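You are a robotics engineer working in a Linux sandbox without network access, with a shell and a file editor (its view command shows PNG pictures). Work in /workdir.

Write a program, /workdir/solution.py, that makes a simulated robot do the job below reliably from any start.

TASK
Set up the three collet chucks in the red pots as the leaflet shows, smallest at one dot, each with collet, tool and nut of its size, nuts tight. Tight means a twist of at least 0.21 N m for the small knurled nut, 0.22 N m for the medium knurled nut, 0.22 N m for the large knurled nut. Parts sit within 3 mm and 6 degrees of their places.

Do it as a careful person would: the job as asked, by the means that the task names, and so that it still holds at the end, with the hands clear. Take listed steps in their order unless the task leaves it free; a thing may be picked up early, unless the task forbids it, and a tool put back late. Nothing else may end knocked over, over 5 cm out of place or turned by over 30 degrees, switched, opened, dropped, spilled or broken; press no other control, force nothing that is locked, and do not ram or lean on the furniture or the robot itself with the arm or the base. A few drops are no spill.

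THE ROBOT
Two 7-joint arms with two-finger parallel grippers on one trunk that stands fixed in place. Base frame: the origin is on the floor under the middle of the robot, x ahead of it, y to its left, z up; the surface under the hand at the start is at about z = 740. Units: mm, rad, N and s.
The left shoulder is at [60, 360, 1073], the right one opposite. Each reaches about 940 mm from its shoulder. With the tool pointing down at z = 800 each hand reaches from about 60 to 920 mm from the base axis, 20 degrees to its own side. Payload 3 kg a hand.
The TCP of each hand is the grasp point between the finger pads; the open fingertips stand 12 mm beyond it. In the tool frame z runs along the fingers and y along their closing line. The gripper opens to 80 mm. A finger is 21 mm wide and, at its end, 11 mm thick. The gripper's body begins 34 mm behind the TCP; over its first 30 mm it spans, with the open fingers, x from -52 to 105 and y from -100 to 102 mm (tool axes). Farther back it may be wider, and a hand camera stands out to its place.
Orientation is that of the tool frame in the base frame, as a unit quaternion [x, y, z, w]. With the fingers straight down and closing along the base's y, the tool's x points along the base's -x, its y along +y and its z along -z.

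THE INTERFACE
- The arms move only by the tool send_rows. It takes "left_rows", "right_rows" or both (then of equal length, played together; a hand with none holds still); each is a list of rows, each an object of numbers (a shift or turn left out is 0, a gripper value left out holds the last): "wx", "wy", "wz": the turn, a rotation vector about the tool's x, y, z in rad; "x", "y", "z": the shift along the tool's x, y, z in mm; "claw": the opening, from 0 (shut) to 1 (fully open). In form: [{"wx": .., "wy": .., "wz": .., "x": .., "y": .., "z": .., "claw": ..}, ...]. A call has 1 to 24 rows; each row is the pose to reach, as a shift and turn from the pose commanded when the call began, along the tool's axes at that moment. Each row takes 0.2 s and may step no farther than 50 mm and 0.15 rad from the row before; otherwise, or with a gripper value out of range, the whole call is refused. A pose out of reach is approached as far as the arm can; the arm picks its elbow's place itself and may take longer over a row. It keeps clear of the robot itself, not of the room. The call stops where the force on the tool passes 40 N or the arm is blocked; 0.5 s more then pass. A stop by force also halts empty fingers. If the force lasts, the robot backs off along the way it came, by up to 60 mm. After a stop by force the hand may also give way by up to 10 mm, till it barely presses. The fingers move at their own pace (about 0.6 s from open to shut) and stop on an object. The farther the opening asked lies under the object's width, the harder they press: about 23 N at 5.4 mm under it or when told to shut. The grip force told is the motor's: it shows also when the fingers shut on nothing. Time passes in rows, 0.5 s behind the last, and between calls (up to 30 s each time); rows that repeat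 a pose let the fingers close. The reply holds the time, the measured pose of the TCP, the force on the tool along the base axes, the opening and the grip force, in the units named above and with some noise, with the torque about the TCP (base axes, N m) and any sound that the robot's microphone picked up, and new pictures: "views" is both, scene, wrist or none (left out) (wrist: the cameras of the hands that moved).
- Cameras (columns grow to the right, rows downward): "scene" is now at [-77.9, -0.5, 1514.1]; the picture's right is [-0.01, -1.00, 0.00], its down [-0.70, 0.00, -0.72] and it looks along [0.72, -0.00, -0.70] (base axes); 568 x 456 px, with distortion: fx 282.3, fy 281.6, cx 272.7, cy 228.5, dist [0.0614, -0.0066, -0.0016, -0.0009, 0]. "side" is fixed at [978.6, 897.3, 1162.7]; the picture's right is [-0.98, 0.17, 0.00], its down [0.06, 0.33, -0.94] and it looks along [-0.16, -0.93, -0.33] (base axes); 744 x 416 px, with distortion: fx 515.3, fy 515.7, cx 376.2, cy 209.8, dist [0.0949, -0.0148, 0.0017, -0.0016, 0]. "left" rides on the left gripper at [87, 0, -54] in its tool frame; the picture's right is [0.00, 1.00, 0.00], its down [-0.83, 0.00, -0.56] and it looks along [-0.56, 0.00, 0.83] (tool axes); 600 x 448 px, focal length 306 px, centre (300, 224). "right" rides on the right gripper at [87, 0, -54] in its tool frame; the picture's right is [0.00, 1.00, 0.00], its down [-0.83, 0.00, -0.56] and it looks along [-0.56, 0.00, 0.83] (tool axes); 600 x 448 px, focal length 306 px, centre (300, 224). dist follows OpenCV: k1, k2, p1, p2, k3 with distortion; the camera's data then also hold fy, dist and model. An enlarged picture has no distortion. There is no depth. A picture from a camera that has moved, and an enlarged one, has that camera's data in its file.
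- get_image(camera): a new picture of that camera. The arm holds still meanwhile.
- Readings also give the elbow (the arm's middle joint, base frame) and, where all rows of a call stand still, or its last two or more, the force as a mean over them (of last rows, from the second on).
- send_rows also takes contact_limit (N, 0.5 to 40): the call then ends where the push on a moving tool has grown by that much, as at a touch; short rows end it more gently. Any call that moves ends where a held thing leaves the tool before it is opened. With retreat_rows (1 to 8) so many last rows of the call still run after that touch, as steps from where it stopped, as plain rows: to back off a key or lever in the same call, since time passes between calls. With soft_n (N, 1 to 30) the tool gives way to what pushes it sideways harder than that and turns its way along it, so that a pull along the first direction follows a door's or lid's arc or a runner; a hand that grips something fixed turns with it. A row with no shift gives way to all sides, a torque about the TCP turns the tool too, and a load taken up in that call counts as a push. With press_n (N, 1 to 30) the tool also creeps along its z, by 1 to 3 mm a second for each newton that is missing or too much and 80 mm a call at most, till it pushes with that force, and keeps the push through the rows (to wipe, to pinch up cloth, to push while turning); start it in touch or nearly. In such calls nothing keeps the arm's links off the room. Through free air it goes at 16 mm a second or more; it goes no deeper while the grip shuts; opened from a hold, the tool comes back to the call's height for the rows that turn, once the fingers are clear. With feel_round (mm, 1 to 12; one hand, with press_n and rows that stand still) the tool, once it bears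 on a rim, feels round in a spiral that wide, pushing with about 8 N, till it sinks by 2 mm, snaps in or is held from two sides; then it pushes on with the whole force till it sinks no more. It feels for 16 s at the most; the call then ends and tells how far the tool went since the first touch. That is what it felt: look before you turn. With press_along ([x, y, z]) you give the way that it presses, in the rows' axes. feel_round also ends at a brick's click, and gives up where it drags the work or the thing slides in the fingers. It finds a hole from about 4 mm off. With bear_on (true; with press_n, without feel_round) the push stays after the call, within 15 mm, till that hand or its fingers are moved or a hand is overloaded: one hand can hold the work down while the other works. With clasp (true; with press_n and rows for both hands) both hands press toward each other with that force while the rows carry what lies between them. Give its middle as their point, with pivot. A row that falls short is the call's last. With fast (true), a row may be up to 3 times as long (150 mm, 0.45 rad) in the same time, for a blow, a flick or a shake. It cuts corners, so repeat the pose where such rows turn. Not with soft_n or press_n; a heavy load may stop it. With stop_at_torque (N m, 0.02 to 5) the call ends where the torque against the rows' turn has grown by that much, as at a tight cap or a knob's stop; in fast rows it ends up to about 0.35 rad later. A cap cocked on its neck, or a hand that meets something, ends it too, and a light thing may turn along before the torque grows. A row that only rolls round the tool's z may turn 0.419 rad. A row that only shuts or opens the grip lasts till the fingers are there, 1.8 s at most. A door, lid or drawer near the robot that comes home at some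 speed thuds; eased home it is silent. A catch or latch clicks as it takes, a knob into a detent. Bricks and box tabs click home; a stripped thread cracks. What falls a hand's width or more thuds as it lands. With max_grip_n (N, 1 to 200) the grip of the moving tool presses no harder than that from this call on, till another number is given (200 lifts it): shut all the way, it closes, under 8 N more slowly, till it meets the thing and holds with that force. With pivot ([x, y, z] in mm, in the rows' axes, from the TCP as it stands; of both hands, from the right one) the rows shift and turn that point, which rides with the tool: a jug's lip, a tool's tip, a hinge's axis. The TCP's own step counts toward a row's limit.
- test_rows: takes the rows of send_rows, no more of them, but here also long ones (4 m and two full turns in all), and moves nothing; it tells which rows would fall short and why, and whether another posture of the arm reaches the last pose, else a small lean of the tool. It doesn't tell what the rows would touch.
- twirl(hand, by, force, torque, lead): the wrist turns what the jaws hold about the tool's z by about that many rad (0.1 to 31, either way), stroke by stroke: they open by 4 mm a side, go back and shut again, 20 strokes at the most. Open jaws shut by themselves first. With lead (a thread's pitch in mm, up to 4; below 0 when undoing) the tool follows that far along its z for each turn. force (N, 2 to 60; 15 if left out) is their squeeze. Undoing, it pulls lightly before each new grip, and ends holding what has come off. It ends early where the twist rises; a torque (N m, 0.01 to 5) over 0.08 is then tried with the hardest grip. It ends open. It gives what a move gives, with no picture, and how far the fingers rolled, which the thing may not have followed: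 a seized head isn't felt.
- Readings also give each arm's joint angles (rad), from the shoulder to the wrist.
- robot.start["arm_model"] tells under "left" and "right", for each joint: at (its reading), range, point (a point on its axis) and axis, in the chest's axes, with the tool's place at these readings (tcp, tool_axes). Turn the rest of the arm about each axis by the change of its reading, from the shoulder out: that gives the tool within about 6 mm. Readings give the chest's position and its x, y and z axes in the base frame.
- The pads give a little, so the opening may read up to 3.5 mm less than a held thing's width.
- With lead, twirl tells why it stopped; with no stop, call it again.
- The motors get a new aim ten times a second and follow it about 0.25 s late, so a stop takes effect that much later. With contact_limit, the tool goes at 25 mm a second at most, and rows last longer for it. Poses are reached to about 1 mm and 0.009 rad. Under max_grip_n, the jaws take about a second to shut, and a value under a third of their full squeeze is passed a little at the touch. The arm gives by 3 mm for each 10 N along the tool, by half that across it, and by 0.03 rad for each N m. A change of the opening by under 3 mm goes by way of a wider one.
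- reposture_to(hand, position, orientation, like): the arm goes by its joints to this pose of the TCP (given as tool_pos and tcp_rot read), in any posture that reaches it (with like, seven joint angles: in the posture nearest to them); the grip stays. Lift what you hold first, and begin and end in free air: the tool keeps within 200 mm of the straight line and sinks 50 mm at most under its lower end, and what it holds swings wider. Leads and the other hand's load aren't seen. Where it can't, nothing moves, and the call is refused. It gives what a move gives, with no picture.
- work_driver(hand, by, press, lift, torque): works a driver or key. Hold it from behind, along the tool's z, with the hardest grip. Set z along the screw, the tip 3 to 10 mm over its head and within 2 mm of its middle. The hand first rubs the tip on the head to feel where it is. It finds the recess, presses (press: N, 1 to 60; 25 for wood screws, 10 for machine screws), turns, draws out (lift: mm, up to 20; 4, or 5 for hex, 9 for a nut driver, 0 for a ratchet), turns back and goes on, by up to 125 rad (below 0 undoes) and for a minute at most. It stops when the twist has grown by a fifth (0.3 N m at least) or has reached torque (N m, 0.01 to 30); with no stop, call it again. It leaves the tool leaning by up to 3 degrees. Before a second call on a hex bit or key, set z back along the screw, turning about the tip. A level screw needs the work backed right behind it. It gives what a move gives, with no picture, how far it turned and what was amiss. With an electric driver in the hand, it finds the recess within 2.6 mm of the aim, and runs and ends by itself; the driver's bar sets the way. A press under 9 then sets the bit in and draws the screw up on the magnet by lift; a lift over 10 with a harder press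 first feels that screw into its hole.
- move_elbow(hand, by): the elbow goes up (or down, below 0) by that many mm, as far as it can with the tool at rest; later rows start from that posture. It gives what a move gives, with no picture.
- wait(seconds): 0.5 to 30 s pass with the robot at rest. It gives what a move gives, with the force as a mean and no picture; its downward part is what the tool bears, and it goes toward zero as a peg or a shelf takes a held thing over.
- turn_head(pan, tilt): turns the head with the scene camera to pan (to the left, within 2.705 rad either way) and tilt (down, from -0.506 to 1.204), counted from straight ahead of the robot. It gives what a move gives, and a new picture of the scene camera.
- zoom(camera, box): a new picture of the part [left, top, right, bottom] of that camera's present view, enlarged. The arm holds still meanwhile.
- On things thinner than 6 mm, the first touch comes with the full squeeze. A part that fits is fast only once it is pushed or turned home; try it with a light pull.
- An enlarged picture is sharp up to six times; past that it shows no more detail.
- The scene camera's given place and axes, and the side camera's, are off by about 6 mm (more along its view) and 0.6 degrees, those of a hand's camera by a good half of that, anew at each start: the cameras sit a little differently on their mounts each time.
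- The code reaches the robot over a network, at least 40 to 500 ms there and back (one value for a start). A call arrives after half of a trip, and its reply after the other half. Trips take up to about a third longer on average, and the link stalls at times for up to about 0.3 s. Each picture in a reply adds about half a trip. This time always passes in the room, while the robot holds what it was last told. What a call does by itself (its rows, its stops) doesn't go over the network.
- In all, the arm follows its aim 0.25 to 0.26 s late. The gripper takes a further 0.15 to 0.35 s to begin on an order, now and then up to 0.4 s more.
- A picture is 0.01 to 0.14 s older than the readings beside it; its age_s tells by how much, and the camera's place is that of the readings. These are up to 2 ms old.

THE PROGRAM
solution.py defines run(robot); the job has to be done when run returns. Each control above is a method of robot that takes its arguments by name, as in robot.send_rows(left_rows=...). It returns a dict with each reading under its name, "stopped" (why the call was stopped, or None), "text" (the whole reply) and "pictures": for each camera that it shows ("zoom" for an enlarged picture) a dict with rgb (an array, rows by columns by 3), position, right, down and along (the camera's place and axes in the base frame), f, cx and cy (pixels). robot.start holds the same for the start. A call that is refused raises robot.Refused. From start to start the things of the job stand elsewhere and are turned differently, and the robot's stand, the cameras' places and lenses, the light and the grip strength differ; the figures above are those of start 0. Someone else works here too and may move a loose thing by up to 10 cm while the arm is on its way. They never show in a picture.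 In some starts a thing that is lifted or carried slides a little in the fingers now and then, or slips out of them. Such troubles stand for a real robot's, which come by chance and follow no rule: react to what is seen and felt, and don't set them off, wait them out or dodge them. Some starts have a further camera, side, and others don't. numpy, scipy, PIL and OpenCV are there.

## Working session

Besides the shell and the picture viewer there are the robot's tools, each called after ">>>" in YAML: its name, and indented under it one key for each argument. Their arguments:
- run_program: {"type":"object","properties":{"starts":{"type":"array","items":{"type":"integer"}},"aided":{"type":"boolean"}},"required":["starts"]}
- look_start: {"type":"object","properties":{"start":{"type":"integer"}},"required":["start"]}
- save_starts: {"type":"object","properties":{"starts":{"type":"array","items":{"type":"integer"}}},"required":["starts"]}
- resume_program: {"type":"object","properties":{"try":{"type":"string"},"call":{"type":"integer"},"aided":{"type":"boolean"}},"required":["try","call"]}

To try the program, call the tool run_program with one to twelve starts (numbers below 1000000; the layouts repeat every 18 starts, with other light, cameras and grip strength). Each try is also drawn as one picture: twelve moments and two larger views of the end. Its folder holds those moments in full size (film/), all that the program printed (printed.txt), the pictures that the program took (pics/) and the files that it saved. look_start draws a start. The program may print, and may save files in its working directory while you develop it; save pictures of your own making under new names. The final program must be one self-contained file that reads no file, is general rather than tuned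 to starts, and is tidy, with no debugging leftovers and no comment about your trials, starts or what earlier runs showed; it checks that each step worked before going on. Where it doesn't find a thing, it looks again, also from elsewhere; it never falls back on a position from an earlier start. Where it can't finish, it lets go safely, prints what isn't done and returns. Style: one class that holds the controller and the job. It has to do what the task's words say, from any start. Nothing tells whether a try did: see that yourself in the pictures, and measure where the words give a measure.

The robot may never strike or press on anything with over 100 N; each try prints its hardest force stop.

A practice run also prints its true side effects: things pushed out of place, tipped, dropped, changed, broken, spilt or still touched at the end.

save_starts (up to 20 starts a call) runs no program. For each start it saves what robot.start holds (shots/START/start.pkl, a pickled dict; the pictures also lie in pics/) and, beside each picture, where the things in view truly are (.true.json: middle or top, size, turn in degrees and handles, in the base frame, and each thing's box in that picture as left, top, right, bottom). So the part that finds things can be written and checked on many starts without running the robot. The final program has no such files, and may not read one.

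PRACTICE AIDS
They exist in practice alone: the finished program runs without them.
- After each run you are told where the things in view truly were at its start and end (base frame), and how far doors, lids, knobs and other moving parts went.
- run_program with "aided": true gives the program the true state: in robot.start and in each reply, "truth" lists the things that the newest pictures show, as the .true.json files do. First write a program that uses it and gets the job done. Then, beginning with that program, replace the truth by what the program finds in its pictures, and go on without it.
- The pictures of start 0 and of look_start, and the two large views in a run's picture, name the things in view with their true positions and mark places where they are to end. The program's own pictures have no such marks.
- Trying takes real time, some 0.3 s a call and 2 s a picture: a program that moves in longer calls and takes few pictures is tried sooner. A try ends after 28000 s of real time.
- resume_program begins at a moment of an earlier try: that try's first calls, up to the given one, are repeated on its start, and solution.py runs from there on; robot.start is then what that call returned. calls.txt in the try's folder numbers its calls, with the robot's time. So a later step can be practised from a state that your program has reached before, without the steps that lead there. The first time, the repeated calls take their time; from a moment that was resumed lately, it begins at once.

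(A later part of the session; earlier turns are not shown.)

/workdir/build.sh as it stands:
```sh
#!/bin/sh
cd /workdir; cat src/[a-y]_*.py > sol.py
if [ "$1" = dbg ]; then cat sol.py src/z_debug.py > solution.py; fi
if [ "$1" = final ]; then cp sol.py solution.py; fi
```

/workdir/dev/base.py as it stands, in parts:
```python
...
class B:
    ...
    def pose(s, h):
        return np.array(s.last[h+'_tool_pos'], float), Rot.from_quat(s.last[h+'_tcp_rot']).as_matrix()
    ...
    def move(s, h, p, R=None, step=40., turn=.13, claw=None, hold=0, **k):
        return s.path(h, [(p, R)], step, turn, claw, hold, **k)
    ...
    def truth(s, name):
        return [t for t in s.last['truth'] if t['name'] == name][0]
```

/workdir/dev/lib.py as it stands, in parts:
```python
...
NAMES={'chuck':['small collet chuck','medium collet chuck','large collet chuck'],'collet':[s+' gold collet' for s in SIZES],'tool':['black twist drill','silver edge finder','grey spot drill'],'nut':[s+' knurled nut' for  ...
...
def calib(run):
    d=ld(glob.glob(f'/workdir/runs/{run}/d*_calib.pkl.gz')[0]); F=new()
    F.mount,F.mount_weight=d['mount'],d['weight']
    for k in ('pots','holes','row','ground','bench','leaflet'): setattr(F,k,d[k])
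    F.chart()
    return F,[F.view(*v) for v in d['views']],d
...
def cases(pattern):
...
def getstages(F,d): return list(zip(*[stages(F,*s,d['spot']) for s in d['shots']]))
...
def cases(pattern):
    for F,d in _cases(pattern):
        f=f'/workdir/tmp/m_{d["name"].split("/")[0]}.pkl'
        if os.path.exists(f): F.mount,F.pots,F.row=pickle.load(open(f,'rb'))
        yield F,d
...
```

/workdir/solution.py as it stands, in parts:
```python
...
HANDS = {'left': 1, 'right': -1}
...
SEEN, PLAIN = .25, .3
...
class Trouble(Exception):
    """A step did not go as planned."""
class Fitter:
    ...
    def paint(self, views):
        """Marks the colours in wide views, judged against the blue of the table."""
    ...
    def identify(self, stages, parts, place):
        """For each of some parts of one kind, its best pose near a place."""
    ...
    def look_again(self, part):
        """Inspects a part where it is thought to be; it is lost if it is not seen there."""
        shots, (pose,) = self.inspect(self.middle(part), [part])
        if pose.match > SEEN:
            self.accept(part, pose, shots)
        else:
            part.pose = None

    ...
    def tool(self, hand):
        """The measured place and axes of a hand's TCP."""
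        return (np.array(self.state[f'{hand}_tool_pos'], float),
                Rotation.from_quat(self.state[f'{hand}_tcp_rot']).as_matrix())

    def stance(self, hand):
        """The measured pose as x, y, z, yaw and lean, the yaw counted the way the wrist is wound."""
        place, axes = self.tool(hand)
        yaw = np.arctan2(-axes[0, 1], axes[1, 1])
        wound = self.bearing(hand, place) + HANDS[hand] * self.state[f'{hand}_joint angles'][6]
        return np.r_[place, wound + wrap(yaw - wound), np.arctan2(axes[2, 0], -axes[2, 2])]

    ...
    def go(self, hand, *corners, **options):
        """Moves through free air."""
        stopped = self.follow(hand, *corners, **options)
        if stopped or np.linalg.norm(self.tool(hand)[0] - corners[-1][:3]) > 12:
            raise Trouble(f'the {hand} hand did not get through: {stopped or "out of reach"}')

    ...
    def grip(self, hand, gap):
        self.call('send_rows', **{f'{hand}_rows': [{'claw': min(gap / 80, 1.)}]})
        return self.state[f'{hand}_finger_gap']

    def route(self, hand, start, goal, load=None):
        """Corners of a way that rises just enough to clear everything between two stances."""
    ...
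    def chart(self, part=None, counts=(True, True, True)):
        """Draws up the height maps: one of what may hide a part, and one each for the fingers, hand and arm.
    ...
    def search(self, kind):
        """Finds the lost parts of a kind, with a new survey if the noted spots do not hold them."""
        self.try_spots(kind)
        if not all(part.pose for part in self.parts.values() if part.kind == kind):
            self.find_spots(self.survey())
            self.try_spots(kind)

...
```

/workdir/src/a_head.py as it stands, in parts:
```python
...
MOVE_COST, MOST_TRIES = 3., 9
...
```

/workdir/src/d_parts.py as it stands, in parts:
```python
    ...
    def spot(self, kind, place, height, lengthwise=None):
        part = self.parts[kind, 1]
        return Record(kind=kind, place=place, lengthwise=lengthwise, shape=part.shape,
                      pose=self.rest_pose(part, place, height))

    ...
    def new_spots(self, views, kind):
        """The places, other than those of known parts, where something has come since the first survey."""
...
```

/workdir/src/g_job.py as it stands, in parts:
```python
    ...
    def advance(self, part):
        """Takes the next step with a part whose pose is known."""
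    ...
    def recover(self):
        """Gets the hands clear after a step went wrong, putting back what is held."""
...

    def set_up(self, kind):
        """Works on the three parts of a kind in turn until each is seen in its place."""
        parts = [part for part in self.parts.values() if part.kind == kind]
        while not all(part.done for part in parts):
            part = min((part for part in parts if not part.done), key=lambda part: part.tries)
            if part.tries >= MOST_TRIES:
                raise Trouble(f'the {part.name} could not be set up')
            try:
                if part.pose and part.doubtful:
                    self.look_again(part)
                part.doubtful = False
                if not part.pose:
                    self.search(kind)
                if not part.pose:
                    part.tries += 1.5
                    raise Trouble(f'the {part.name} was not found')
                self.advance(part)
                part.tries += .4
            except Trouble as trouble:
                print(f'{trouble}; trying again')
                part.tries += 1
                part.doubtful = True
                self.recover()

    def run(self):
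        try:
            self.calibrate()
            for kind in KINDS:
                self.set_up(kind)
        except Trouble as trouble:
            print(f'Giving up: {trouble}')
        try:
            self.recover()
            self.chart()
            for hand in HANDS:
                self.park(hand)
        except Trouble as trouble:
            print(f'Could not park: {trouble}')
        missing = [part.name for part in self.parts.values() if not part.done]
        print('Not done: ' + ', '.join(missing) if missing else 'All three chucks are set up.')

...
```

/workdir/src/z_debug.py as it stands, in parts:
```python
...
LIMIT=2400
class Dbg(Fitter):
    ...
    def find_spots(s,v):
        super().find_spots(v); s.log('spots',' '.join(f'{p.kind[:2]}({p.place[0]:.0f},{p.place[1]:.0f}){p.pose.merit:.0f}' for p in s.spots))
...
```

```bash
cd /workdir && export OMP_NUM_THREADS=1 OPENBLAS_NUM_THREADS=1 && cat > dev/ed.py <<'E'
def edit(f,*pairs):
    f='/workdir/src/'+f; s=open(f).read()
    for a,b in pairs:
        assert s.count(a)==1,(f,a,s.count(a))
        s=s.replace(a,b)
    open(f,'w').write(s)
def between(f,a,b,new):
    f='/workdir/src/'+f; s=open(f).read(); i=s.index(a); j=s.index(b,i) if b else len(s)
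    open(f,'w').write(s[:i]+new+s[j:])
E
cd dev; python3 - <<'E'
from ed import *
between('g_job.py','    def set_up','    def run(self)','''    def set_up(self, kind):
        """Works on the three parts of a kind in turn until each is seen in its place."""
        parts = [part for part in self.parts.values() if part.kind == kind]
        while todo := [part for part in parts if not part.done and part.tries < MOST_TRIES]:
            part = min(todo, key=lambda part: (bool(part.pose) and not part.doubtful, part.tries))
            try:
                if not part.pose:
                    self.search(kind)
                    part.tries += 0 if part.pose else MOST_TRIES / 3
                elif part.doubtful:
                    self.look_again(part)
                else:
                    self.advance(part)
                    part.tries += .4
                part.doubtful = False
            except Trouble as trouble:
                print(f'{trouble}; trying again')
                part.tries, part.doubtful = part.tries + 1, True
                self.recover()
        if not all(part.done for part in parts):
            raise Trouble(f'not every {kind} could be set up')

''')
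between('z_debug.py','LIMIT=',None,'''LIMIT=2000; TIGHTEN=(0,); DROP={}
class Dbg(Fitter):
    n=0; truth={}; t=0; k=0; calls=None; dropped=()
    def log(s,*a): print(f'[{s.n} {s.t:.0f}s]',*a,flush=True)
    def call(s,name,**a):
        if s.t>LIMIT: raise RuntimeError('time limit')
        s.calls=s.calls or open('log.txt','w',1)
        r=super().call(name,**a); s.n+=1; s.t=r.get('time_s',s.t)
        if r.get('truth'): s.truth={**s.truth,**{t['name']:t for t in r['truth']}}
        h=a.get('hand') or ([k for k in a if k.endswith('_rows')] or ['     '])[0][:-5]
        if name=='test_rows':
            if 'fall short' in r['text']: s.log('TEST',r['text'][:100])
        elif h:
            print(s.n,f'{s.t:.0f}',name,h,len(a.get(h+'_rows',())),a.get('contact_limit',''),s.stance(h),r[h+'_contact_force'],r[h+'_finger_gap'],r[h+'_grip_force'],r[h+'_joint angles'],r['stopped'] or '',*[l for l in r['text'].split('\\n') if 'sound' in l or 'heard' in l],file=s.calls)
            if name=='twirl' or 'feel_round' in a or r['stopped'] and 'as much as was asked' not in r['stopped']:
                s.log('  ',name,str(r['stopped'])[:100],r[h+'_tool_pos'],r[h+'_contact_force'],r[h+'_finger_gap'],r['text'].split('rolled')[-1][:24].replace('\\n',' ')*(name=='twirl'))
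        return r
    def follow(s,hand,*corners,**o):
        r=super().follow(hand,*corners,**o); e=s.stance(hand)-corners[-1]
        if not r and (abs(e[:3]).max()>4 or abs(e[3:]).max()>.04): s.log('SHORT',hand,corners[-1],e,s.state[hand+'_joint angles'])
        return r
    def err(s,part,pose):
        t=s.truth.get(NAMES[part.kind][part.size]); c=pose.foot+pose.axis*part.shape.length/2
        o=f'{c.round()} t{np.degrees(np.arccos(np.clip(pose.axis[2],-1,1))):.0f} m{getattr(pose,"match",0):.2f}'
        if t: o+=f' E{(c-t["centre"]).round(1)} tt{t["tilt"]}'
        if getattr(pose,'slots',None) is not None: o+=f' sl {np.degrees(pose.slots):.0f}'+(f'/{(t["yaw"]+90)%180:.0f}' if t else '')
        return o
    def dump(s,tag,**d):
        s.k+=1
        d.update(mount=s.mount,pots=s.pots,holes=s.holes,row=s.row,truth=s.truth,heights=s.heights.astype(np.float16),poses={k:p.pose for k,p in s.parts.items()},
                 firsts={k:p.first for k,p in s.parts.items()},done={k:p.done for k,p in s.parts.items()},state={k:v for k,v in s.state.items() if k.startswith(tuple(HANDS))},spotlist=[dict(vars(p),shape=None) for p in s.spots])
        import gzip; pickle.dump(d,gzip.open(f'd{s.n:04d}_{tag}.pkl.gz','wb',1))
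    def pics(s,shots): return [(v[0].hand,{k:x for k,x in v[0].picture.items()},v[0].gap) for v in shots]
    def refine_mounts(s,views):
        if len(views)==12: return super().refine_mounts(views)
        s.dump('calib',views=s.pics([[v] for v in views]),weight=s.mount_weight,ground=s.ground,bench=s.bench,leaflet=s.leaflet)
        super().refine_mounts(views)
    def read_dots(s,v):
        super().read_dots(v); s.log('dots',s.pots.ravel(),np.array(list(s.marks.values())).round().astype(int).reshape(3,3,2).transpose(2,0,1).tolist())
    def mark_changes(s,v):
        s.dump('survey',views=s.pics([[x] for x in v])); super().mark_changes(v)
    def try_spots(s,kind,spots):
        s.log('spots',kind,' '.join(f'({p.place[0]:.0f},{p.place[1]:.0f}){getattr(p.pose,"merit",0):.0f}' for p in spots),'| true',[s.truth[n]['centre'] for n in NAMES[kind] if n in s.truth]); super().try_spots(kind,spots)
    def inspect(s,spot,parts,lengthwise=None):
        t=time.process_time(); shots,poses=super().inspect(spot,parts,lengthwise)
        s.dump('insp',spot=spot,keys=[(p.kind,p.size) for p in parts],shots=s.pics(shots),fits=poses,lengthwise=lengthwise)
        if len(parts)>1 or poses[0].match<SEEN: s.log('insp',parts[0].kind,spot.round(),' '.join(f'{p.size}:{q.match:.2f}/{q.merit:.0f}' for p,q in zip(parts,poses)),f'cpu {time.process_time()-t:.1f}')
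        return shots,poses
    def accept(s,part,pose,shots):
        super().accept(part,pose,shots); s.log(' =',part.name,s.err(part,pose))
    def plan(s,part):
        t=time.process_time(); m=super().plan(part)
        s.log('PLAN',part.name,m.hand,m.grip[0],m.take,m.put,m.open,m.release,f'cost {m.cost:.1f} cpu {time.process_time()-t:.1f}'); return m
    def take(s,part,move):
        h=super().take(part,move); s.log(' took',s.state[move.hand+'_finger_gap'],s.state[move.hand+'_grip_force'],'N'); return h
    def note_hold(s,part,shot,pose,seen):
        s.dump('hold',key=(part.kind,part.size),shots=s.pics([shot]),fits=[pose,seen],tool=s.tool(shot[0].hand))
        s.log(' hold',s.err(part,pose),'| seen',s.err(part,seen))
    def let_go(s,hand,gap):
        s.log(' let go',s.stance(hand)); super().let_go(hand,gap)
    def tighten(s,part):
        if part.size in TIGHTEN: super().tighten(part)
        else: part.done=True
    def travel(s,hand,goal,load=None,**o):
        if load is not None and s.carrying.part.kind in DROP and s.carrying.part.name not in s.dropped:
            s.dropped+=(s.carrying.part.name,); way=s.route(hand,s.stance(hand),goal,load)
            s.go(hand,*way[:np.random.randint(1,len(way))]); s.log('DROP at',s.stance(hand)); s.grip(hand,s.state[hand+'_finger_gap']+8); s.grip(hand,0)
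            raise Trouble('dropped for practice')
        super().travel(hand,goal,load,**o)
def run(robot):
    d=Dbg(robot)
    try: d.run()
    except Exception as e: print(traceback.format_exc() if 'time limit' not in str(e) else 'TIME')
    print(' '*2100); print('END',d.n,d.t,''.join('+' if p.done else '-' for p in d.parts.values()))
''')
E
cd ..; ./build.sh dbg; cd dev; cat > fake.py <<'E'
"""kinematic fake robot that replays nothing: only for smoke tests of planning code"""
from lib import *
for F,d in cases('018_start1'):
    if d['name'].endswith('d313'): break
F.chart()
F.parts['tool',0].first=None
st=getstages(F,d); P=F.identify(st,[F.parts['tool',i] for i in range(3)],d['spot'][:2]+(0,20),0.3); print([(round(p.match,2),round(p.merit)) for p in P])
G,V,c=calib('018_start1'); V=V[:12]; G.paint(V); G.first_survey=V
_,W,_=calib('018_start1'); W=W[:12]; G.paint(W)
for k,p in d['poses'].items(): G.parts[k].pose=G.parts[k].first=p
t=time.process_time(); G.mark_changes(W); print(G.new_spots(W,'tool'),time.process_time()-t); G.find_spots(W); print(len(G.spots))
E
timeout 200 python3 fake.py; python3 -c "import ast;ast.parse(open('/workdir/solution.py').read())"; df -h /workdir | tail -1; du -sh ../runs
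```

```text
[(np.float64(0.16), -4), (np.float64(0.05), -20), (np.float64(0.07), -12)]
[] 2.0605840769999997
20
/dev/vda        252G  2.7G   79G   4% /
1017M	../runs
```

```bash
cd /workdir && sed -i 's/^LIMIT=2000/LIMIT=1400/' src/z_debug.py && ./build.sh dbg
```

```text
(no output)
```

>>> run_program:
  starts: [0,2,3,5,6,7,8,9,10,11,13,17]
  aided: true

```text
start 0: the program ran to its end; ended at 856 s after 454 calls; force stops 0; side effects: none; picture: runs/019_start0/film.png
truly, at the start (base frame, mm): small collet chuck middle [740.0, -300.0, 800.0], turned 115.0 degrees; small gold collet middle [798.0, 188.0, 754.0], turned -131.0 degrees; black twist drill middle [640.0, 286.0, 778.0], turned 90.0 degrees; medium collet chuck middle [552.0, -154.0, 791.0], turned -34.0 degrees; medium gold collet middle [591.0, 242.0, 756.0], turned 40.0 degrees; silver edge finder middle [640.0, 174.0, 780.0], turned 130.0 degrees; large collet chuck middle [825.0, -300.0, 800.0], turned 130.0 degrees; large gold collet middle [616.0, 99.0, 757.0], turned -123.0 degrees; grey spot drill middle [640.0, 230.0, 781.0], turned 170.0 degrees; small knurled nut middle [837.0, 355.0, 751.0], turned -103.0 degrees; medium knurled nut middle [857.0, 189.0, 751.0], turned -148.0 degrees; large knurled nut middle [852.0, 270.0, 751.0], turned 125.0 degrees; leaflet middle [368.0, -147.0, 873.0], turned 96.0 degrees
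truly, at the end (base frame, mm): small collet chuck middle [730.0, -140.0, 805.0], turned 90.0 degrees; small gold collet middle [729.0, -140.0, 852.0], turned -86.0 degrees; black twist drill middle [640.0, 286.0, 778.0], turned 90.0 degrees; medium collet chuck middle [730.0, -50.0, 805.0], turned -90.0 degrees; medium gold collet middle [591.0, 242.0, 756.0], turned 40.0 degrees; silver edge finder middle [640.0, 174.0, 780.0], turned 130.0 degrees; large collet chuck middle [730.0, 40.0, 805.0], turned 90.0 degrees; large gold collet middle [730.0, 40.0, 849.0], turned -138.0 degrees; grey spot drill middle [640.0, 230.0, 781.0], turned 170.0 degrees; small knurled nut middle [837.0, 355.0, 751.0], turned -103.0 degrees; medium knurled nut middle [857.0, 189.0, 751.0], turned -148.0 degrees; large knurled nut middle [852.0, 270.0, 751.0], turned 125.0 degrees
449 844s]    send_rows stopped in row 8 (right hand): the arm was blocked (forearm on something outside); the commanded pos [593.1, 243.6, 789.2] [-0.5, -0.2, -0.3] 36.8 
the hand met something beside the medium collet; trying again
Giving up: not every collet could be set up
Not done: medium collet, small tool, medium tool, large tool, small nut, medium nut, large nut
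                                                                                                                                                                                                                                                                                                                                                                                                                                                                                                                                                                                                                                                                                                                                                                                                                                                                                                                                                                                                                                                                                                                                                                                                                                                                                                                                                                                                                                                                                                                                                                                                                                                                                                                                                                                                                                                                                                                                                                                                                                                                                                                                                                                    
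END 454 856.2 ++++-+------

start 2: the program ran to its end; ended at 1423 s after 767 calls; force stops 0; side effects: none; picture: runs/019_start2/film.png
truly, at the start (base frame, mm): small collet chuck middle [678.0, 59.0, 791.0], turned -129.0 degrees; small gold collet middle [680.0, -213.0, 754.0], turned -170.0 degrees; black twist drill middle [710.0, -386.0, 778.0], turned -90.0 degrees; medium collet chuck middle [797.0, -6.0, 791.0], turned 160.0 degrees; medium gold collet middle [559.0, -421.0, 756.0], turned -137.0 degrees; silver edge finder middle [710.0, -274.0, 780.0], turned -50.0 degrees; large collet chuck middle [480.0, 98.0, 791.0], turned -58.0 degrees; large gold collet middle [503.0, -123.0, 757.0], turned 98.0 degrees; grey spot drill middle [710.0, -330.0, 781.0], turned -10.0 degrees; small knurled nut middle [444.0, -410.0, 751.0], turned 76.0 degrees; medium knurled nut middle [508.0, -192.0, 751.0], turned -56.0 degrees; large knurled nut middle [467.0, -327.0, 751.0], turned -162.0 degrees
truly, at the end (base frame, mm): small collet chuck middle [621.0, 40.0, 805.0], turned -89.0 degrees; small gold collet middle [621.0, 40.0, 852.0], turned -169.0 degrees; black twist drill middle [621.0, 40.0, 871.0], turned -92.0 degrees; medium collet chuck middle [620.0, -50.0, 805.0], turned -90.0 degrees; medium gold collet middle [619.0, -50.0, 850.0], turned -69.0 degrees; silver edge finder middle [619.0, -50.0, 869.0], turned -41.0 degrees; large collet chuck middle [619.0, -140.0, 805.0], turned -91.0 degrees; large gold collet middle [620.0, -140.0, 849.0], turned 98.0 degrees; grey spot drill middle [620.0, -140.0, 868.0], turned -10.0 degrees; small knurled nut middle [621.0, 40.0, 859.0], turned 69.0 degrees; medium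 knurled nut middle [620.0, -50.0, 865.0], turned -56.0 degrees; large knurled nut middle [619.0, -140.0, 865.0], turned -163.0 degrees; leaflet middle [947.0, -163.0, 873.0], turned -88.0 degrees
0. ] tt0
[751 1277s]  let go [621.7   40.6  877.9    0.52   0.01]
[763 1294s]  = small nut [621.  40. 866.] t0 m0.44 E[0.5 0.  0.6] tt0
[766 1365s]    twirl None [620.4, 40.0, 876.6] [-0.5, 0.0, 0.5] 42.4 : 17.977 strokes: 7
[767 1423s]    twirl the twist at the wrist rose to the torque asked for [620.7, 40.1, 874.0] [0.3, -0.2, 0.4] 42.9 : 7.889 strokes: 6 stopp
TIME
                                                                                                                                                                                                                                                                                                                                                                                                                                                                                                                                                                                                                                                                                                                                                                                                                                                                                                                                                                                                                                                                                                                                                                                                                                                                                                                                                                                                                                                                                                                                                                                                                                                                                                                                                                                                                                                                                                        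                                                                                                                                                                                                                                                                            
END 767 1422.8 +++++++++-++

start 3: the program ran to its end; ended at 1431 s after 711 calls; force stops 0; side effects: none; picture: runs/019_start3/film.png
truly, at the start (base frame, mm): small collet chuck middle [749.0, 29.0, 791.0], turned -92.0 degrees; small gold collet middle [632.0, -239.0, 754.0], turned -29.0 degrees; black twist drill middle [710.0, -336.0, 778.0], turned -90.0 degrees; medium collet chuck middle [801.0, 163.0, 791.0], turned 19.0 degrees; medium gold collet middle [658.0, -335.0, 756.0], turned -157.0 degrees; silver edge finder middle [710.0, -224.0, 780.0], turned -50.0 degrees; large collet chuck middle [576.0, 151.0, 791.0], turned 87.0 degrees; large gold collet middle [719.0, -142.0, 757.0], turned 166.0 degrees; grey spot drill middle [710.0, -280.0, 781.0], turned -10.0 degrees; small knurled nut middle [518.0, -388.0, 751.0], turned -79.0 degrees; medium knurled nut middle [485.0, -61.0, 751.0], turned 178.0 degrees; large knurled nut middle [532.0, -313.0, 751.0], turned -70.0 degrees; leaflet middle [984.0, 31.0, 873.0], turned -94.0 degrees
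truly, at the end (base frame, mm): small collet chuck middle [620.0, 90.0, 805.0], turned -89.0 degrees; small gold collet middle [619.0, 90.0, 852.0], turned -26.0 degrees; black twist drill middle [619.0, 90.0, 871.0], turned -88.0 degrees; medium collet chuck middle [620.0, -1.0, 805.0], turned 90.0 degrees; medium gold collet middle [620.0, 0.0, 850.0], turned 143.0 degrees; silver edge finder middle [620.0, 0.0, 869.0], turned -50.0 degrees; large collet chuck middle [620.0, -90.0, 805.0], turned 90.0 degrees; large gold collet middle [619.0, -90.0, 849.0], turned 165.0 degrees; grey spot drill middle [619.0, -89.0, 868.0], turned -10.0 degrees; small knurled nut middle [620.0, 90.0, 859.0], turned -122.0 degrees; medium knurled nut middle [620.0, -1.0, 865.0], turned 178.0 degrees; large knurled nut middle [620.0, -90.0, 865.0], turned -70.0 degrees; leaflet middle [984.0, 31.0, 873.0], turned -94.0 degrees
] tt0
[689 1270s]  let go [619.3  -89.2  878.6    1.83   0.  ]
[700 1286s]  = large nut [620. -90. 865.] t1 m0.32 E[-0.3  0.3  0.3] tt0
[710 1376s]    twirl None [619.6, 89.6, 875.9] [0.7, 0.0, 0.2] 42.2 : 18.85 strokes: 7
[711 1431s]    twirl the twist at the wrist rose to the torque asked for [618.9, 89.7, 875.0] [-0.7, -0.8, -0.1] 43.1 : 6.545 strokes: 6 stopp
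TIME
                                                                                                                                                                                                                                                                                                                                                                                                                                                                                                                                                                                                                                                                                                                                                                                                                                                                                                                                                                                                                                                                                                                                                                                                                                                                                                                                                                                                                                                                                                                                                                                                                                                                                                                                                                                                                                                                                                                                                                                                                                                                                                                                                                                    
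END 711 1430.6 +++++++++---

start 5: the program ran to its end; ended at 1084 s after 591 calls; force stops 0; side effects: none; picture: runs/019_start5/film.png
truly, at the start (base frame, mm): small collet chuck middle [644.0, 408.0, 762.0], turned -60.0 degrees; small gold collet middle [654.0, -144.0, 754.0], turned -162.0 degrees; black twist drill middle [710.0, -286.0, 778.0], turned -90.0 degrees; medium collet chuck middle [767.0, 297.0, 791.0], turned -70.0 degrees; medium gold collet middle [638.0, -275.0, 756.0], turned -34.0 degrees; silver edge finder middle [710.0, -174.0, 780.0], turned -50.0 degrees; large collet chuck middle [525.0, 300.0, 800.0], turned -50.0 degrees; large gold collet middle [484.0, -133.0, 757.0], turned 73.0 degrees; grey spot drill middle [710.0, -230.0, 781.0], turned -10.0 degrees; small knurled nut middle [508.0, -353.0, 751.0], turned -6.0 degrees; medium knurled nut middle [450.0, -47.0, 751.0], turned 28.0 degrees; large knurled nut middle [511.0, -270.0, 751.0], turned -101.0 degrees; leaflet middle [895.0, -2.0, 873.0], turned -91.0 degrees
truly, at the end (base frame, mm): small collet chuck middle [620.0, 140.0, 805.0], turned -89.0 degrees; small gold collet middle [620.0, 140.0, 852.0], turned -119.0 degrees; black twist drill middle [619.0, 140.0, 871.0], turned -88.0 degrees; medium collet chuck middle [620.0, 50.0, 805.0], turned -90.0 degrees; medium gold collet middle [621.0, 50.0, 850.0], turned -35.0 degrees; silver edge finder middle [621.0, 50.0, 869.0], turned -51.0 degrees; large collet chuck middle [620.0, -40.0, 805.0], turned -90.0 degrees; large gold collet middle [619.0, -40.0, 849.0], turned 74.0 degrees; grey spot drill middle [619.0, -39.0, 868.0], turned -10.0 degrees; small knurled nut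 middle [620.0, 140.0, 859.0], turned -61.0 degrees; medium knurled nut middle [620.0, 50.0, 865.0], turned 28.0 degrees; large knurled nut middle [620.0, -40.0, 865.0], turned -101.0 degrees
0 m0.45 E[-0.2  0.1  0.2] tt0
[577 1011s]    twirl None [619.7, 139.5, 877.8] [-0.2, -0.2, -0.3] 42.2 : 18.85 strokes: 7
[578 1063s]    twirl it turns too hard, or the strokes slip, at about 0.30 N m [619.1, 139.8, 877.2] [-0.3, 0.5, 1.0] 42.9 : 7.889 strokes: 5 stopp
[589 1079s]  = small nut [620. 140. 859.] t0 m0.42 E[-0.3  0.1  0. ] tt0
All three chucks are set up.
                                                                                                                                                                                                                                                                                                                                                                                                                                                                                                                                                                                                                                                                                                                                                                                                                                                                                                                                                                                                                                                                                                                                                                                                                                                                                                                                                                                                                                                                                                                                                                                                                                                                                                                                                                                                                                                                                                             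                                                                                                                                                                                                                                                                       
END 591 1084.4 ++++++++++++

start 6: the program ran to its end; ended at 1400 s after 658 calls; force stops 0; side effects: none; picture: runs/019_start6/film.png
truly, at the start (base frame, mm): small collet chuck middle [418.0, 124.0, 791.0], turned -47.0 degrees; small gold collet middle [513.0, -270.0, 754.0], turned -56.0 degrees; black twist drill middle [660.0, -336.0, 778.0], turned -90.0 degrees; medium collet chuck middle [633.0, 150.0, 761.0], turned -94.0 degrees; medium gold collet middle [607.0, -314.0, 756.0], turned 162.0 degrees; silver edge finder middle [660.0, -224.0, 780.0], turned -50.0 degrees; large collet chuck middle [459.0, 51.0, 791.0], turned -168.0 degrees; large gold collet middle [460.0, -252.0, 757.0], turned 174.0 degrees; grey spot drill middle [660.0, -280.0, 781.0], turned -10.0 degrees; small knurled nut middle [601.0, -487.0, 751.0], turned 151.0 degrees; medium knurled nut middle [465.0, -116.0, 751.0], turned 36.0 degrees; large knurled nut middle [467.0, -328.0, 751.0], turned -173.0 degrees; leaflet middle [842.0, 44.0, 873.0], turned -101.0 degrees
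truly, at the end (base frame, mm): small collet chuck middle [570.0, 90.0, 805.0], turned -90.0 degrees; small gold collet middle [461.0, -193.0, 754.0], turned -50.0 degrees; black twist drill middle [660.0, -336.0, 778.0], turned -90.0 degrees; medium collet chuck middle [570.0, 0.0, 805.0], turned -90.0 degrees; medium gold collet middle [607.0, -314.0, 756.0], turned 162.0 degrees; silver edge finder middle [660.0, -224.0, 780.0], turned -50.0 degrees; large collet chuck middle [570.0, -90.0, 805.0], turned -91.0 degrees; large gold collet middle [570.0, -90.0, 849.0], turned 174.0 degrees; grey spot drill middle [660.0, -280.0, 781.0], turned -10.0 degrees; small knurled nut middle [601.0, -487.0, 751.0], turned 151.0 degrees; medium knurled nut middle [465.0, -116.0, 751.0], turned 36.0 degrees; large knurled nut middle [467.0, -328.0, 751.0], turned -173.0 degrees
3 E[-162.6  545.1   52.7] tt0
no way was found to grip the small collet; trying again
[651 1386s]  = small collet [675. 228. 798.] t94 m0.27 E[213.9 421.4  44.2] tt0
[652 1386s] PLAN medium collet left 30.0 [444.41 213.88 815.42  -1.57   1.16] [570.92   0.26 871.07  -2.88  -0.35] 29.0 37.0 cost 6.1 cpu 0.6
the medium collet is no longer where it was; trying again
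TIME
                                                                                                                                                                                                                                                                                                                                                                                                                                                                                                                                                                                                                                                                                                                                                                                                                                                                                                                                                                                                                                                                                                                                                                                                                                                                                                                                                                                                                                                                                                                                                                                                                                                                                                                                                                                                                                                                                                                                                                                                                                                                                                                                                                                    
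END 658 1400.2 +++--+------

start 7: the program ran to its end; ended at 1169 s after 601 calls; force stops 0; side effects: none; picture: runs/019_start7/film.png
truly, at the start (base frame, mm): small collet chuck middle [727.0, 75.0, 791.0], turned 81.0 degrees; small gold collet middle [660.0, -206.0, 754.0], turned 129.0 degrees; black twist drill middle [710.0, -336.0, 778.0], turned -90.0 degrees; medium collet chuck middle [748.0, 148.0, 791.0], turned -158.0 degrees; medium gold collet middle [678.0, -427.0, 756.0], turned -88.0 degrees; silver edge finder middle [710.0, -224.0, 780.0], turned -50.0 degrees; large collet chuck middle [488.0, 109.0, 762.0], turned -108.0 degrees; large gold collet middle [600.0, -224.0, 762.0], turned -90.0 degrees; grey spot drill middle [710.0, -280.0, 781.0], turned -10.0 degrees; small knurled nut middle [525.0, -235.0, 751.0], turned 174.0 degrees; medium knurled nut middle [498.0, -152.0, 751.0], turned 123.0 degrees; large knurled nut middle [519.0, -325.0, 751.0], turned 87.0 degrees
truly, at the end (base frame, mm): small collet chuck middle [620.0, 90.0, 805.0], turned 91.0 degrees; small gold collet middle [620.0, 90.0, 852.0], turned 130.0 degrees; black twist drill middle [620.0, 90.0, 871.0], turned -89.0 degrees; medium collet chuck middle [620.0, 0.0, 805.0], turned -90.0 degrees; medium gold collet middle [620.0, 0.0, 850.0], turned -81.0 degrees; silver edge finder middle [620.0, 0.0, 869.0], turned -53.0 degrees; large collet chuck middle [620.0, -90.0, 805.0], turned -90.0 degrees; large gold collet middle [620.0, -90.0, 849.0], turned -76.0 degrees; grey spot drill middle [620.0, -90.0, 868.0], turned -16.0 degrees; small knurled nut middle [620.0, 90.0, 859.0], turned 163.0 degrees; medium knurled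 nut middle [620.0, 0.0, 865.0], turned 123.0 degrees; large knurled nut middle [620.0, -90.0, 865.0], turned 87.0 degrees
 twirl the twist at the wrist rose to the torque asked for [619.5, 89.7, 876.1] [-0.2, 0.5, 1.2] 42.9 : 7.889 strokes: 6 stopp
[599 1163s]  = small nut [619.  90. 859.] t0 m0.45 E[-0.5 -0.4  0.4] tt0
[600 1168s] SHORT left [ 350.   520.  1080.    -0.6    0. ] [-4.1 -1.7  1.5  0.  -0. ] [-0.264, -0.738, -0.218, 2.697, -0.157, 1.175, -0.963]
All three chucks are set up.
                                                                                                                                                                                                                                                                                                                                                                                                                                                                                                                                                                                                                                                                                                                                                                                                                                                                                                                                                                                                                                                                                                                                                                                                                                                                                                                                                                                                                                                                                                                                                                                                                                                                                                                                                                                                                                                                                                                                                                                  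                                                                                                                                                                                                  
END 601 1169.1 ++++++++++++

start 8: the program ran to its end; ended at 863 s after 389 calls; force stops 0; side effects: none; picture: runs/019_start8/film.png
truly, at the start (base frame, mm): small collet chuck middle [519.0, 305.0, 791.0], turned -154.0 degrees; small gold collet middle [486.0, -34.0, 754.0], turned -167.0 degrees; black twist drill middle [660.0, -186.0, 778.0], turned -90.0 degrees; medium collet chuck middle [667.0, 194.0, 791.0], turned -56.0 degrees; medium gold collet middle [545.0, -282.0, 756.0], turned 139.0 degrees; silver edge finder middle [660.0, -74.0, 780.0], turned -50.0 degrees; large collet chuck middle [418.0, 233.0, 791.0], turned 94.0 degrees; large gold collet middle [570.0, -17.0, 752.0], turned -15.0 degrees; grey spot drill middle [660.0, -130.0, 781.0], turned -10.0 degrees; small knurled nut middle [428.0, -227.0, 751.0], turned 161.0 degrees; medium knurled nut middle [430.0, -22.0, 751.0], turned -114.0 degrees; large knurled nut middle [448.0, -92.0, 751.0], turned -153.0 degrees; leaflet middle [874.0, 67.0, 873.0], turned -101.0 degrees
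truly, at the end (base frame, mm): small collet chuck middle [570.0, 240.0, 805.0], turned -90.0 degrees; small gold collet middle [570.0, 240.0, 852.0], turned 178.0 degrees; black twist drill middle [660.0, -186.0, 778.0], turned -90.0 degrees; medium collet chuck middle [570.0, 150.0, 805.0], turned -91.0 degrees; medium gold collet middle [570.0, 150.0, 850.0], turned 139.0 degrees; silver edge finder middle [660.0, -74.0, 780.0], turned -50.0 degrees; large collet chuck middle [571.0, 60.0, 805.0], turned 90.0 degrees; large gold collet middle [570.0, -17.0, 752.0], turned -15.0 degrees; grey spot drill middle [660.0, -130.0, 781.0], turned -10.0 degrees; small knurled nut middle [428.0, -227.0, 751.0], turned 161.0 degrees; medium knurled nut middle [430.0, -22.0, 751.0], turned -114.0 degrees; large knurled nut middle [448.0, -92.0, 751.0], turned -153.0 degrees
 -17. 752.] t82 m0.53 E[ 0.3 -0.1  0. ] tt82
no way was found to grip the large collet; trying again
[384 833s]  = large collet [570. -17. 752.] t82 m0.51 E[-0.  -0.1  0. ] tt82
no way was found to grip the large collet; trying again
Giving up: not every collet could be set up
Not done: large collet, small tool, medium tool, large tool, small nut, medium nut, large nut
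                                                                                                                                                                                                                                                                                                                                                                                                                                                                                                                                                                                                                                                                                                                                                                                                                                                                                                                                                                                                                                                                                                                                                                                                                                                                                                                                                                                                                                                                                                                                                                                                                                                                                                                                                                                                                                                                                                                                                                                                                                                                                                                                                                                    
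END 389 862.8 +++++-------

start 9: the program ran to its end; ended at 1401 s after 789 calls; force stops 0; side effects: none; picture: runs/019_start9/film.png
truly, at the start (base frame, mm): small collet chuck middle [580.0, 476.0, 791.0], turned 127.0 degrees; small gold collet middle [514.0, -182.0, 754.0], turned -147.0 degrees; black twist drill middle [660.0, -236.0, 778.0], turned -90.0 degrees; medium collet chuck middle [706.0, 444.0, 791.0], turned 26.0 degrees; medium gold collet middle [601.0, -265.0, 756.0], turned -164.0 degrees; silver edge finder middle [660.0, -124.0, 780.0], turned -50.0 degrees; large collet chuck middle [469.0, 449.0, 791.0], turned -92.0 degrees; large gold collet middle [495.0, -114.0, 757.0], turned 148.0 degrees; grey spot drill middle [660.0, -180.0, 781.0], turned -10.0 degrees; small knurled nut middle [404.0, -310.0, 751.0], turned -168.0 degrees; medium knurled nut middle [393.0, 58.0, 751.0], turned 92.0 degrees; large knurled nut middle [408.0, -207.0, 751.0], turned 34.0 degrees; leaflet middle [911.0, 46.0, 873.0], turned -79.0 degrees
truly, at the end (base frame, mm): small collet chuck middle [570.0, 190.0, 805.0], turned 91.0 degrees; small gold collet middle [571.0, 190.0, 852.0], turned -147.0 degrees; black twist drill middle [571.0, 190.0, 871.0], turned -89.0 degrees; medium collet chuck middle [570.0, 100.0, 805.0], turned 90.0 degrees; medium gold collet middle [570.0, 100.0, 850.0], turned -148.0 degrees; silver edge finder middle [569.0, 100.0, 869.0], turned -50.0 degrees; large collet chuck middle [570.0, 10.0, 805.0], turned -90.0 degrees; large gold collet middle [570.0, 9.0, 849.0], turned 148.0 degrees; grey spot drill middle [570.0, 9.0, 868.0], turned -10.0 degrees; small knurled nut middle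 [570.0, 190.0, 865.0], turned -169.0 degrees; medium knurled nut middle [393.0, 58.0, 751.0], turned 92.0 degrees; large knurled nut middle [408.0, -207.0, 751.0], turned 34.0 degrees
571. 189. 935.] t0 m0.00 E[0.1 0.4 0.4] tt0 | seen [572. 189. 935.] t1 m0.37 E[0.8 0.  0.4] tt0
[766 1359s]  let go [571.3  189.7  879.4   -0.52  -0.  ]
[778 1376s]  = small nut [570. 190. 865.] t0 m0.46 E[ 0.4 -0.2  0.3] tt0
[782 1387s] PLAN medium nut right 21.7 [393.56  58.92 764.9    0.79   0.17] [570.43 100.12 878.4    0.79   0.17] 50.0 50.0 cost 1.4 cpu 1.1
TIME
                                                                                                                                                                                                                                                                                                                                                                                                                                                                                                                                                                                                                                                                                                                                                                                                                                                                                                                                                                                                                                                                                                                                                                                                                                                                                                                                                                                                                                                                                                                                                                                                                                                                                                                                                                                                                                                                                                                    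                                                                                                                                                                                                                                                                
END 789 1400.6 +++++++++---

start 10: the program ran to its end; ended at 1452 s after 596 calls; force stops 0; side effects: none; picture: runs/019_start10/film.png
truly, at the start (base frame, mm): small collet chuck middle [665.0, 245.0, 791.0], turned -51.0 degrees; small gold collet middle [600.0, -180.0, 759.0], turned -90.0 degrees; black twist drill middle [710.0, -236.0, 778.0], turned -90.0 degrees; medium collet chuck middle [722.0, 106.0, 791.0], turned 53.0 degrees; medium gold collet middle [569.0, -241.0, 756.0], turned -18.0 degrees; silver edge finder middle [710.0, -124.0, 780.0], turned -50.0 degrees; large collet chuck middle [519.0, 242.0, 791.0], turned -124.0 degrees; large gold collet middle [535.0, -74.0, 757.0], turned 174.0 degrees; grey spot drill middle [710.0, -180.0, 781.0], turned -10.0 degrees; small knurled nut middle [507.0, -245.0, 751.0], turned 172.0 degrees; medium knurled nut middle [448.0, 24.0, 751.0], turned 92.0 degrees; large knurled nut middle [453.0, -133.0, 751.0], turned -5.0 degrees
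truly, at the end (base frame, mm): small collet chuck middle [620.0, 190.0, 805.0], turned -91.0 degrees; small gold collet middle [620.0, 190.0, 852.0], turned -93.0 degrees; black twist drill middle [619.0, 190.0, 871.0], turned -141.0 degrees; medium collet chuck middle [620.0, 100.0, 805.0], turned 90.0 degrees; medium gold collet middle [620.0, 100.0, 850.0], turned 83.0 degrees; silver edge finder middle [620.0, 100.0, 869.0], turned -51.0 degrees; large collet chuck middle [620.0, 10.0, 805.0], turned -90.0 degrees; large gold collet middle [620.0, 10.0, 849.0], turned 173.0 degrees; grey spot drill middle [620.0, 10.0, 868.0], turned -11.0 degrees; small knurled nut middle [620.0, 190.0, 859.0], turned 157.0 degrees; medium knurled nut middle [620.0, 100.0, 865.0], turned 92.0 degrees; large knurled nut middle [620.0, 10.0, 865.0], turned -5.0 degrees; leaflet middle [940.0, 209.0, 873.0], turned -99.0 degrees
] tt0
[593 1261s]    twirl None [618.6, 189.8, 874.7] [0.5, 0.0, 0.5] 42.4 : 18.85 strokes: 7
[594 1325s]    twirl None [618.0, 190.3, 874.8] [0.1, -0.3, 0.3] 42.5 : 15.708 strokes: 6
[595 1388s]    twirl None [619.0, 190.2, 874.2] [-0.8, -1.1, 0.7] 42.5 : 15.708 strokes: 6
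[596 1452s]    twirl None [618.5, 190.3, 873.3] [0.1, -0.3, -0.3] 42.5 : 15.708 strokes: 6
TIME
                                                                                                                                                                                                                                                                                                                                                                                                                                                                                                                                                                                                                                                                                                                                                                                                                                                                                                                                                                                                                                                                                                                                                                                                                                                                                                                                                                                                                                                                                                                                                                                                                                                                                                                                                                                                                                                                                                                                                                                                                                                                                                                                                                                    
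END 596 1451.6 +++++++++-++

start 11: the program ran to its end; ended at 843 s after 455 calls; force stops 0; side effects: none; picture: runs/019_start11/film.png
truly, at the start (base frame, mm): small collet chuck middle [562.0, 227.0, 780.0], turned -177.0 degrees; small gold collet middle [578.0, -230.0, 754.0], turned -142.0 degrees; black twist drill middle [610.0, -286.0, 778.0], turned -90.0 degrees; medium collet chuck middle [598.0, 81.0, 791.0], turned 147.0 degrees; medium gold collet middle [551.0, -354.0, 756.0], turned 129.0 degrees; silver edge finder middle [610.0, -174.0, 780.0], turned -50.0 degrees; large collet chuck middle [455.0, 65.0, 791.0], turned 45.0 degrees; large gold collet middle [500.0, -174.0, 762.0], turned -90.0 degrees; grey spot drill middle [610.0, -230.0, 781.0], turned -10.0 degrees; small knurled nut middle [420.0, -256.0, 751.0], turned 17.0 degrees; medium knurled nut middle [387.0, -95.0, 751.0], turned 111.0 degrees; large knurled nut middle [396.0, -158.0, 751.0], turned -12.0 degrees; leaflet middle [795.0, -12.0, 873.0], turned -84.0 degrees
truly, at the end (base frame, mm): small collet chuck middle [520.0, 140.0, 805.0], turned -91.0 degrees; small gold collet middle [578.0, -230.0, 754.0], turned -142.0 degrees; black twist drill middle [610.0, -286.0, 778.0], turned -90.0 degrees; medium collet chuck middle [520.0, 50.0, 805.0], turned 90.0 degrees; medium gold collet middle [520.0, 49.0, 850.0], turned 130.0 degrees; silver edge finder middle [610.0, -174.0, 780.0], turned -50.0 degrees; large collet chuck middle [520.0, -40.0, 805.0], turned 89.0 degrees; large gold collet middle [520.0, -40.0, 849.0], turned -91.0 degrees; grey spot drill middle [610.0, -230.0, 781.0], turned -10.0 degrees; small knurled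 nut middle [420.0, -256.0, 751.0], turned 17.0 degrees; medium knurled nut middle [387.0, -95.0, 751.0], turned 111.0 degrees; large knurled nut middle [396.0, -158.0, 751.0], turned -12.0 degrees
 t0 m0.48 E[-0.3 -0.2 -0.2] tt0
[446 822s] PLAN small collet left 26.0 [ 577.12 -230.2   769.2    -3.14    0.17] [519.51 139.31 869.81  -1.31   0.17] 25.0 33.0 cost 2.9 cpu 0.8
the small collet is no longer where it was; trying again
Giving up: not every collet could be set up
Not done: small collet, small tool, medium tool, large tool, small nut, medium nut, large nut
                                                                                                                                                                                                                                                                                                                                                                                                                                                                                                                                                                                                                                                                                                                                                                                                                                                                                                                                                                                                                                                                                                                                                                                                                                                                                                                                                                                                                                                                                                                                                                                                                                                                                                                                                                                                                                                                                                      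                                                                                                                                                                                                                                                                              
END 455 842.5 +++-++------

start 13: the program ran to its end; ended at 750 s after 272 calls; force stops 0; side effects: none; picture: runs/019_start13/film.png
truly, at the start (base frame, mm): small collet chuck middle [601.0, 251.0, 791.0], turned -48.0 degrees; small gold collet middle [682.0, -206.0, 754.0], turned 26.0 degrees; black twist drill middle [760.0, -236.0, 778.0], turned -90.0 degrees; medium collet chuck middle [839.0, 274.0, 762.0], turned -110.0 degrees; medium gold collet middle [581.0, -187.0, 756.0], turned 66.0 degrees; silver edge finder middle [760.0, -124.0, 780.0], turned -50.0 degrees; large collet chuck middle [522.0, 218.0, 791.0], turned 54.0 degrees; large gold collet middle [731.0, -59.0, 757.0], turned -161.0 degrees; grey spot drill middle [760.0, -180.0, 781.0], turned -10.0 degrees; small knurled nut middle [600.0, -305.0, 751.0], turned 109.0 degrees; medium knurled nut middle [575.0, -131.0, 751.0], turned 159.0 degrees; large knurled nut middle [514.0, -199.0, 751.0], turned -112.0 degrees
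truly, at the end (base frame, mm): small collet chuck middle [670.0, 190.0, 805.0], turned -90.0 degrees; small gold collet middle [682.0, -206.0, 754.0], turned 26.0 degrees; black twist drill middle [760.0, -236.0, 778.0], turned -90.0 degrees; medium collet chuck middle [839.0, 274.0, 762.0], turned -110.0 degrees; medium gold collet middle [581.0, -187.0, 756.0], turned 66.0 degrees; silver edge finder middle [760.0, -124.0, 780.0], turned -50.0 degrees; large collet chuck middle [670.0, 10.0, 805.0], turned 90.0 degrees; large gold collet middle [731.0, -59.0, 757.0], turned -161.0 degrees; grey spot drill middle [760.0, -180.0, 781.0], turned -10.0 degrees; small knurled nut middle [600.0, -305.0, 751.0], turned 109.0 degrees; medium knurled nut middle [575.0, -131.0, 751.0], turned 159.0 degrees; large knurled nut middle [514.0, -199.0, 751.0], turned -112.0 degrees
74
no way was found to grip the medium chuck; trying again
[267 717s]  = medium chuck [839. 274. 762.] t74 m0.39 E[-0.   0.1  0.2] tt74
no way was found to grip the medium chuck; trying again
Giving up: not every chuck could be set up
Not done: medium chuck, small collet, medium collet, large collet, small tool, medium tool, large tool, small nut, medium nut, large nut
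                                                                                                                                                                                                                                                                                                                                                                                                                                                                                                                                                                                                                                                                                                                                                                                                                                                                                                                                                                                                                                                                                                                                                                                                                                                                                                                                                                                                                                                                                                                                                                                                                                                                                                                                                                                                                                                                                                                                                                                                                                                                                                                                                                                    
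END 272 749.4 +-+---------

start 17: the program ran to its end; ended at 703 s after 282 calls; force stops 0; side effects: none; picture: runs/019_start17/film.png
truly, at the start (base frame, mm): small collet chuck middle [359.0, 119.0, 791.0], turned -119.0 degrees; small gold collet middle [558.0, -230.0, 754.0], turned -54.0 degrees; black twist drill middle [610.0, -286.0, 778.0], turned -90.0 degrees; medium collet chuck middle [634.0, 183.0, 762.0], turned 137.0 degrees; medium gold collet middle [444.0, -312.0, 756.0], turned -11.0 degrees; silver edge finder middle [610.0, -174.0, 780.0], turned -50.0 degrees; large collet chuck middle [363.0, 416.0, 762.0], turned -173.0 degrees; large gold collet middle [350.0, -27.0, 757.0], turned -157.0 degrees; grey spot drill middle [610.0, -230.0, 781.0], turned -10.0 degrees; small knurled nut middle [420.0, -416.0, 751.0], turned 1.0 degrees; medium knurled nut middle [432.0, -141.0, 751.0], turned 168.0 degrees; large knurled nut middle [376.0, -235.0, 751.0], turned -66.0 degrees; leaflet middle [773.0, -42.0, 873.0], turned -79.0 degrees
truly, at the end (base frame, mm): small collet chuck middle [520.0, 140.0, 805.0], turned -90.0 degrees; small gold collet middle [558.0, -230.0, 754.0], turned -54.0 degrees; black twist drill middle [610.0, -286.0, 778.0], turned -90.0 degrees; medium collet chuck middle [634.0, 183.0, 762.0], turned 137.0 degrees; medium gold collet middle [444.0, -312.0, 756.0], turned -11.0 degrees; silver edge finder middle [610.0, -174.0, 780.0], turned -50.0 degrees; large collet chuck middle [521.0, -40.0, 805.0], turned 90.0 degrees; large gold collet middle [350.0, -27.0, 757.0], turned -157.0 degrees; grey spot drill middle [610.0, -230.0, 781.0], turned -10.0 degrees; small knurled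 nut middle [420.0, -416.0, 751.0], turned 1.0 degrees; medium knurled nut middle [432.0, -141.0, 751.0], turned 168.0 degrees; large knurled nut middle [376.0, -235.0, 751.0], turned -66.0 degrees
74
no way was found to grip the medium chuck; trying again
[278 672s]  = medium chuck [634. 183. 762.] t74 m0.37 E[-0.2 -0.   0.2] tt74
no way was found to grip the medium chuck; trying again
Giving up: not every chuck could be set up
Not done: medium chuck, small collet, medium collet, large collet, small tool, medium tool, large tool, small nut, medium nut, large nut
                                                                                                                                                                                                                                                                                                                                                                                                                                                                                                                                                                                                                                                                                                                                                                                                                                                                                                                                                                                                                                                                                                                                                                                                                                                                                                                                                                                                                                                                                                                                                                                                                                                                                                                                                                                                                                                                                                      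                                                                                                                                                                                                                                                                              
END 282 702.9 +-+---------
```

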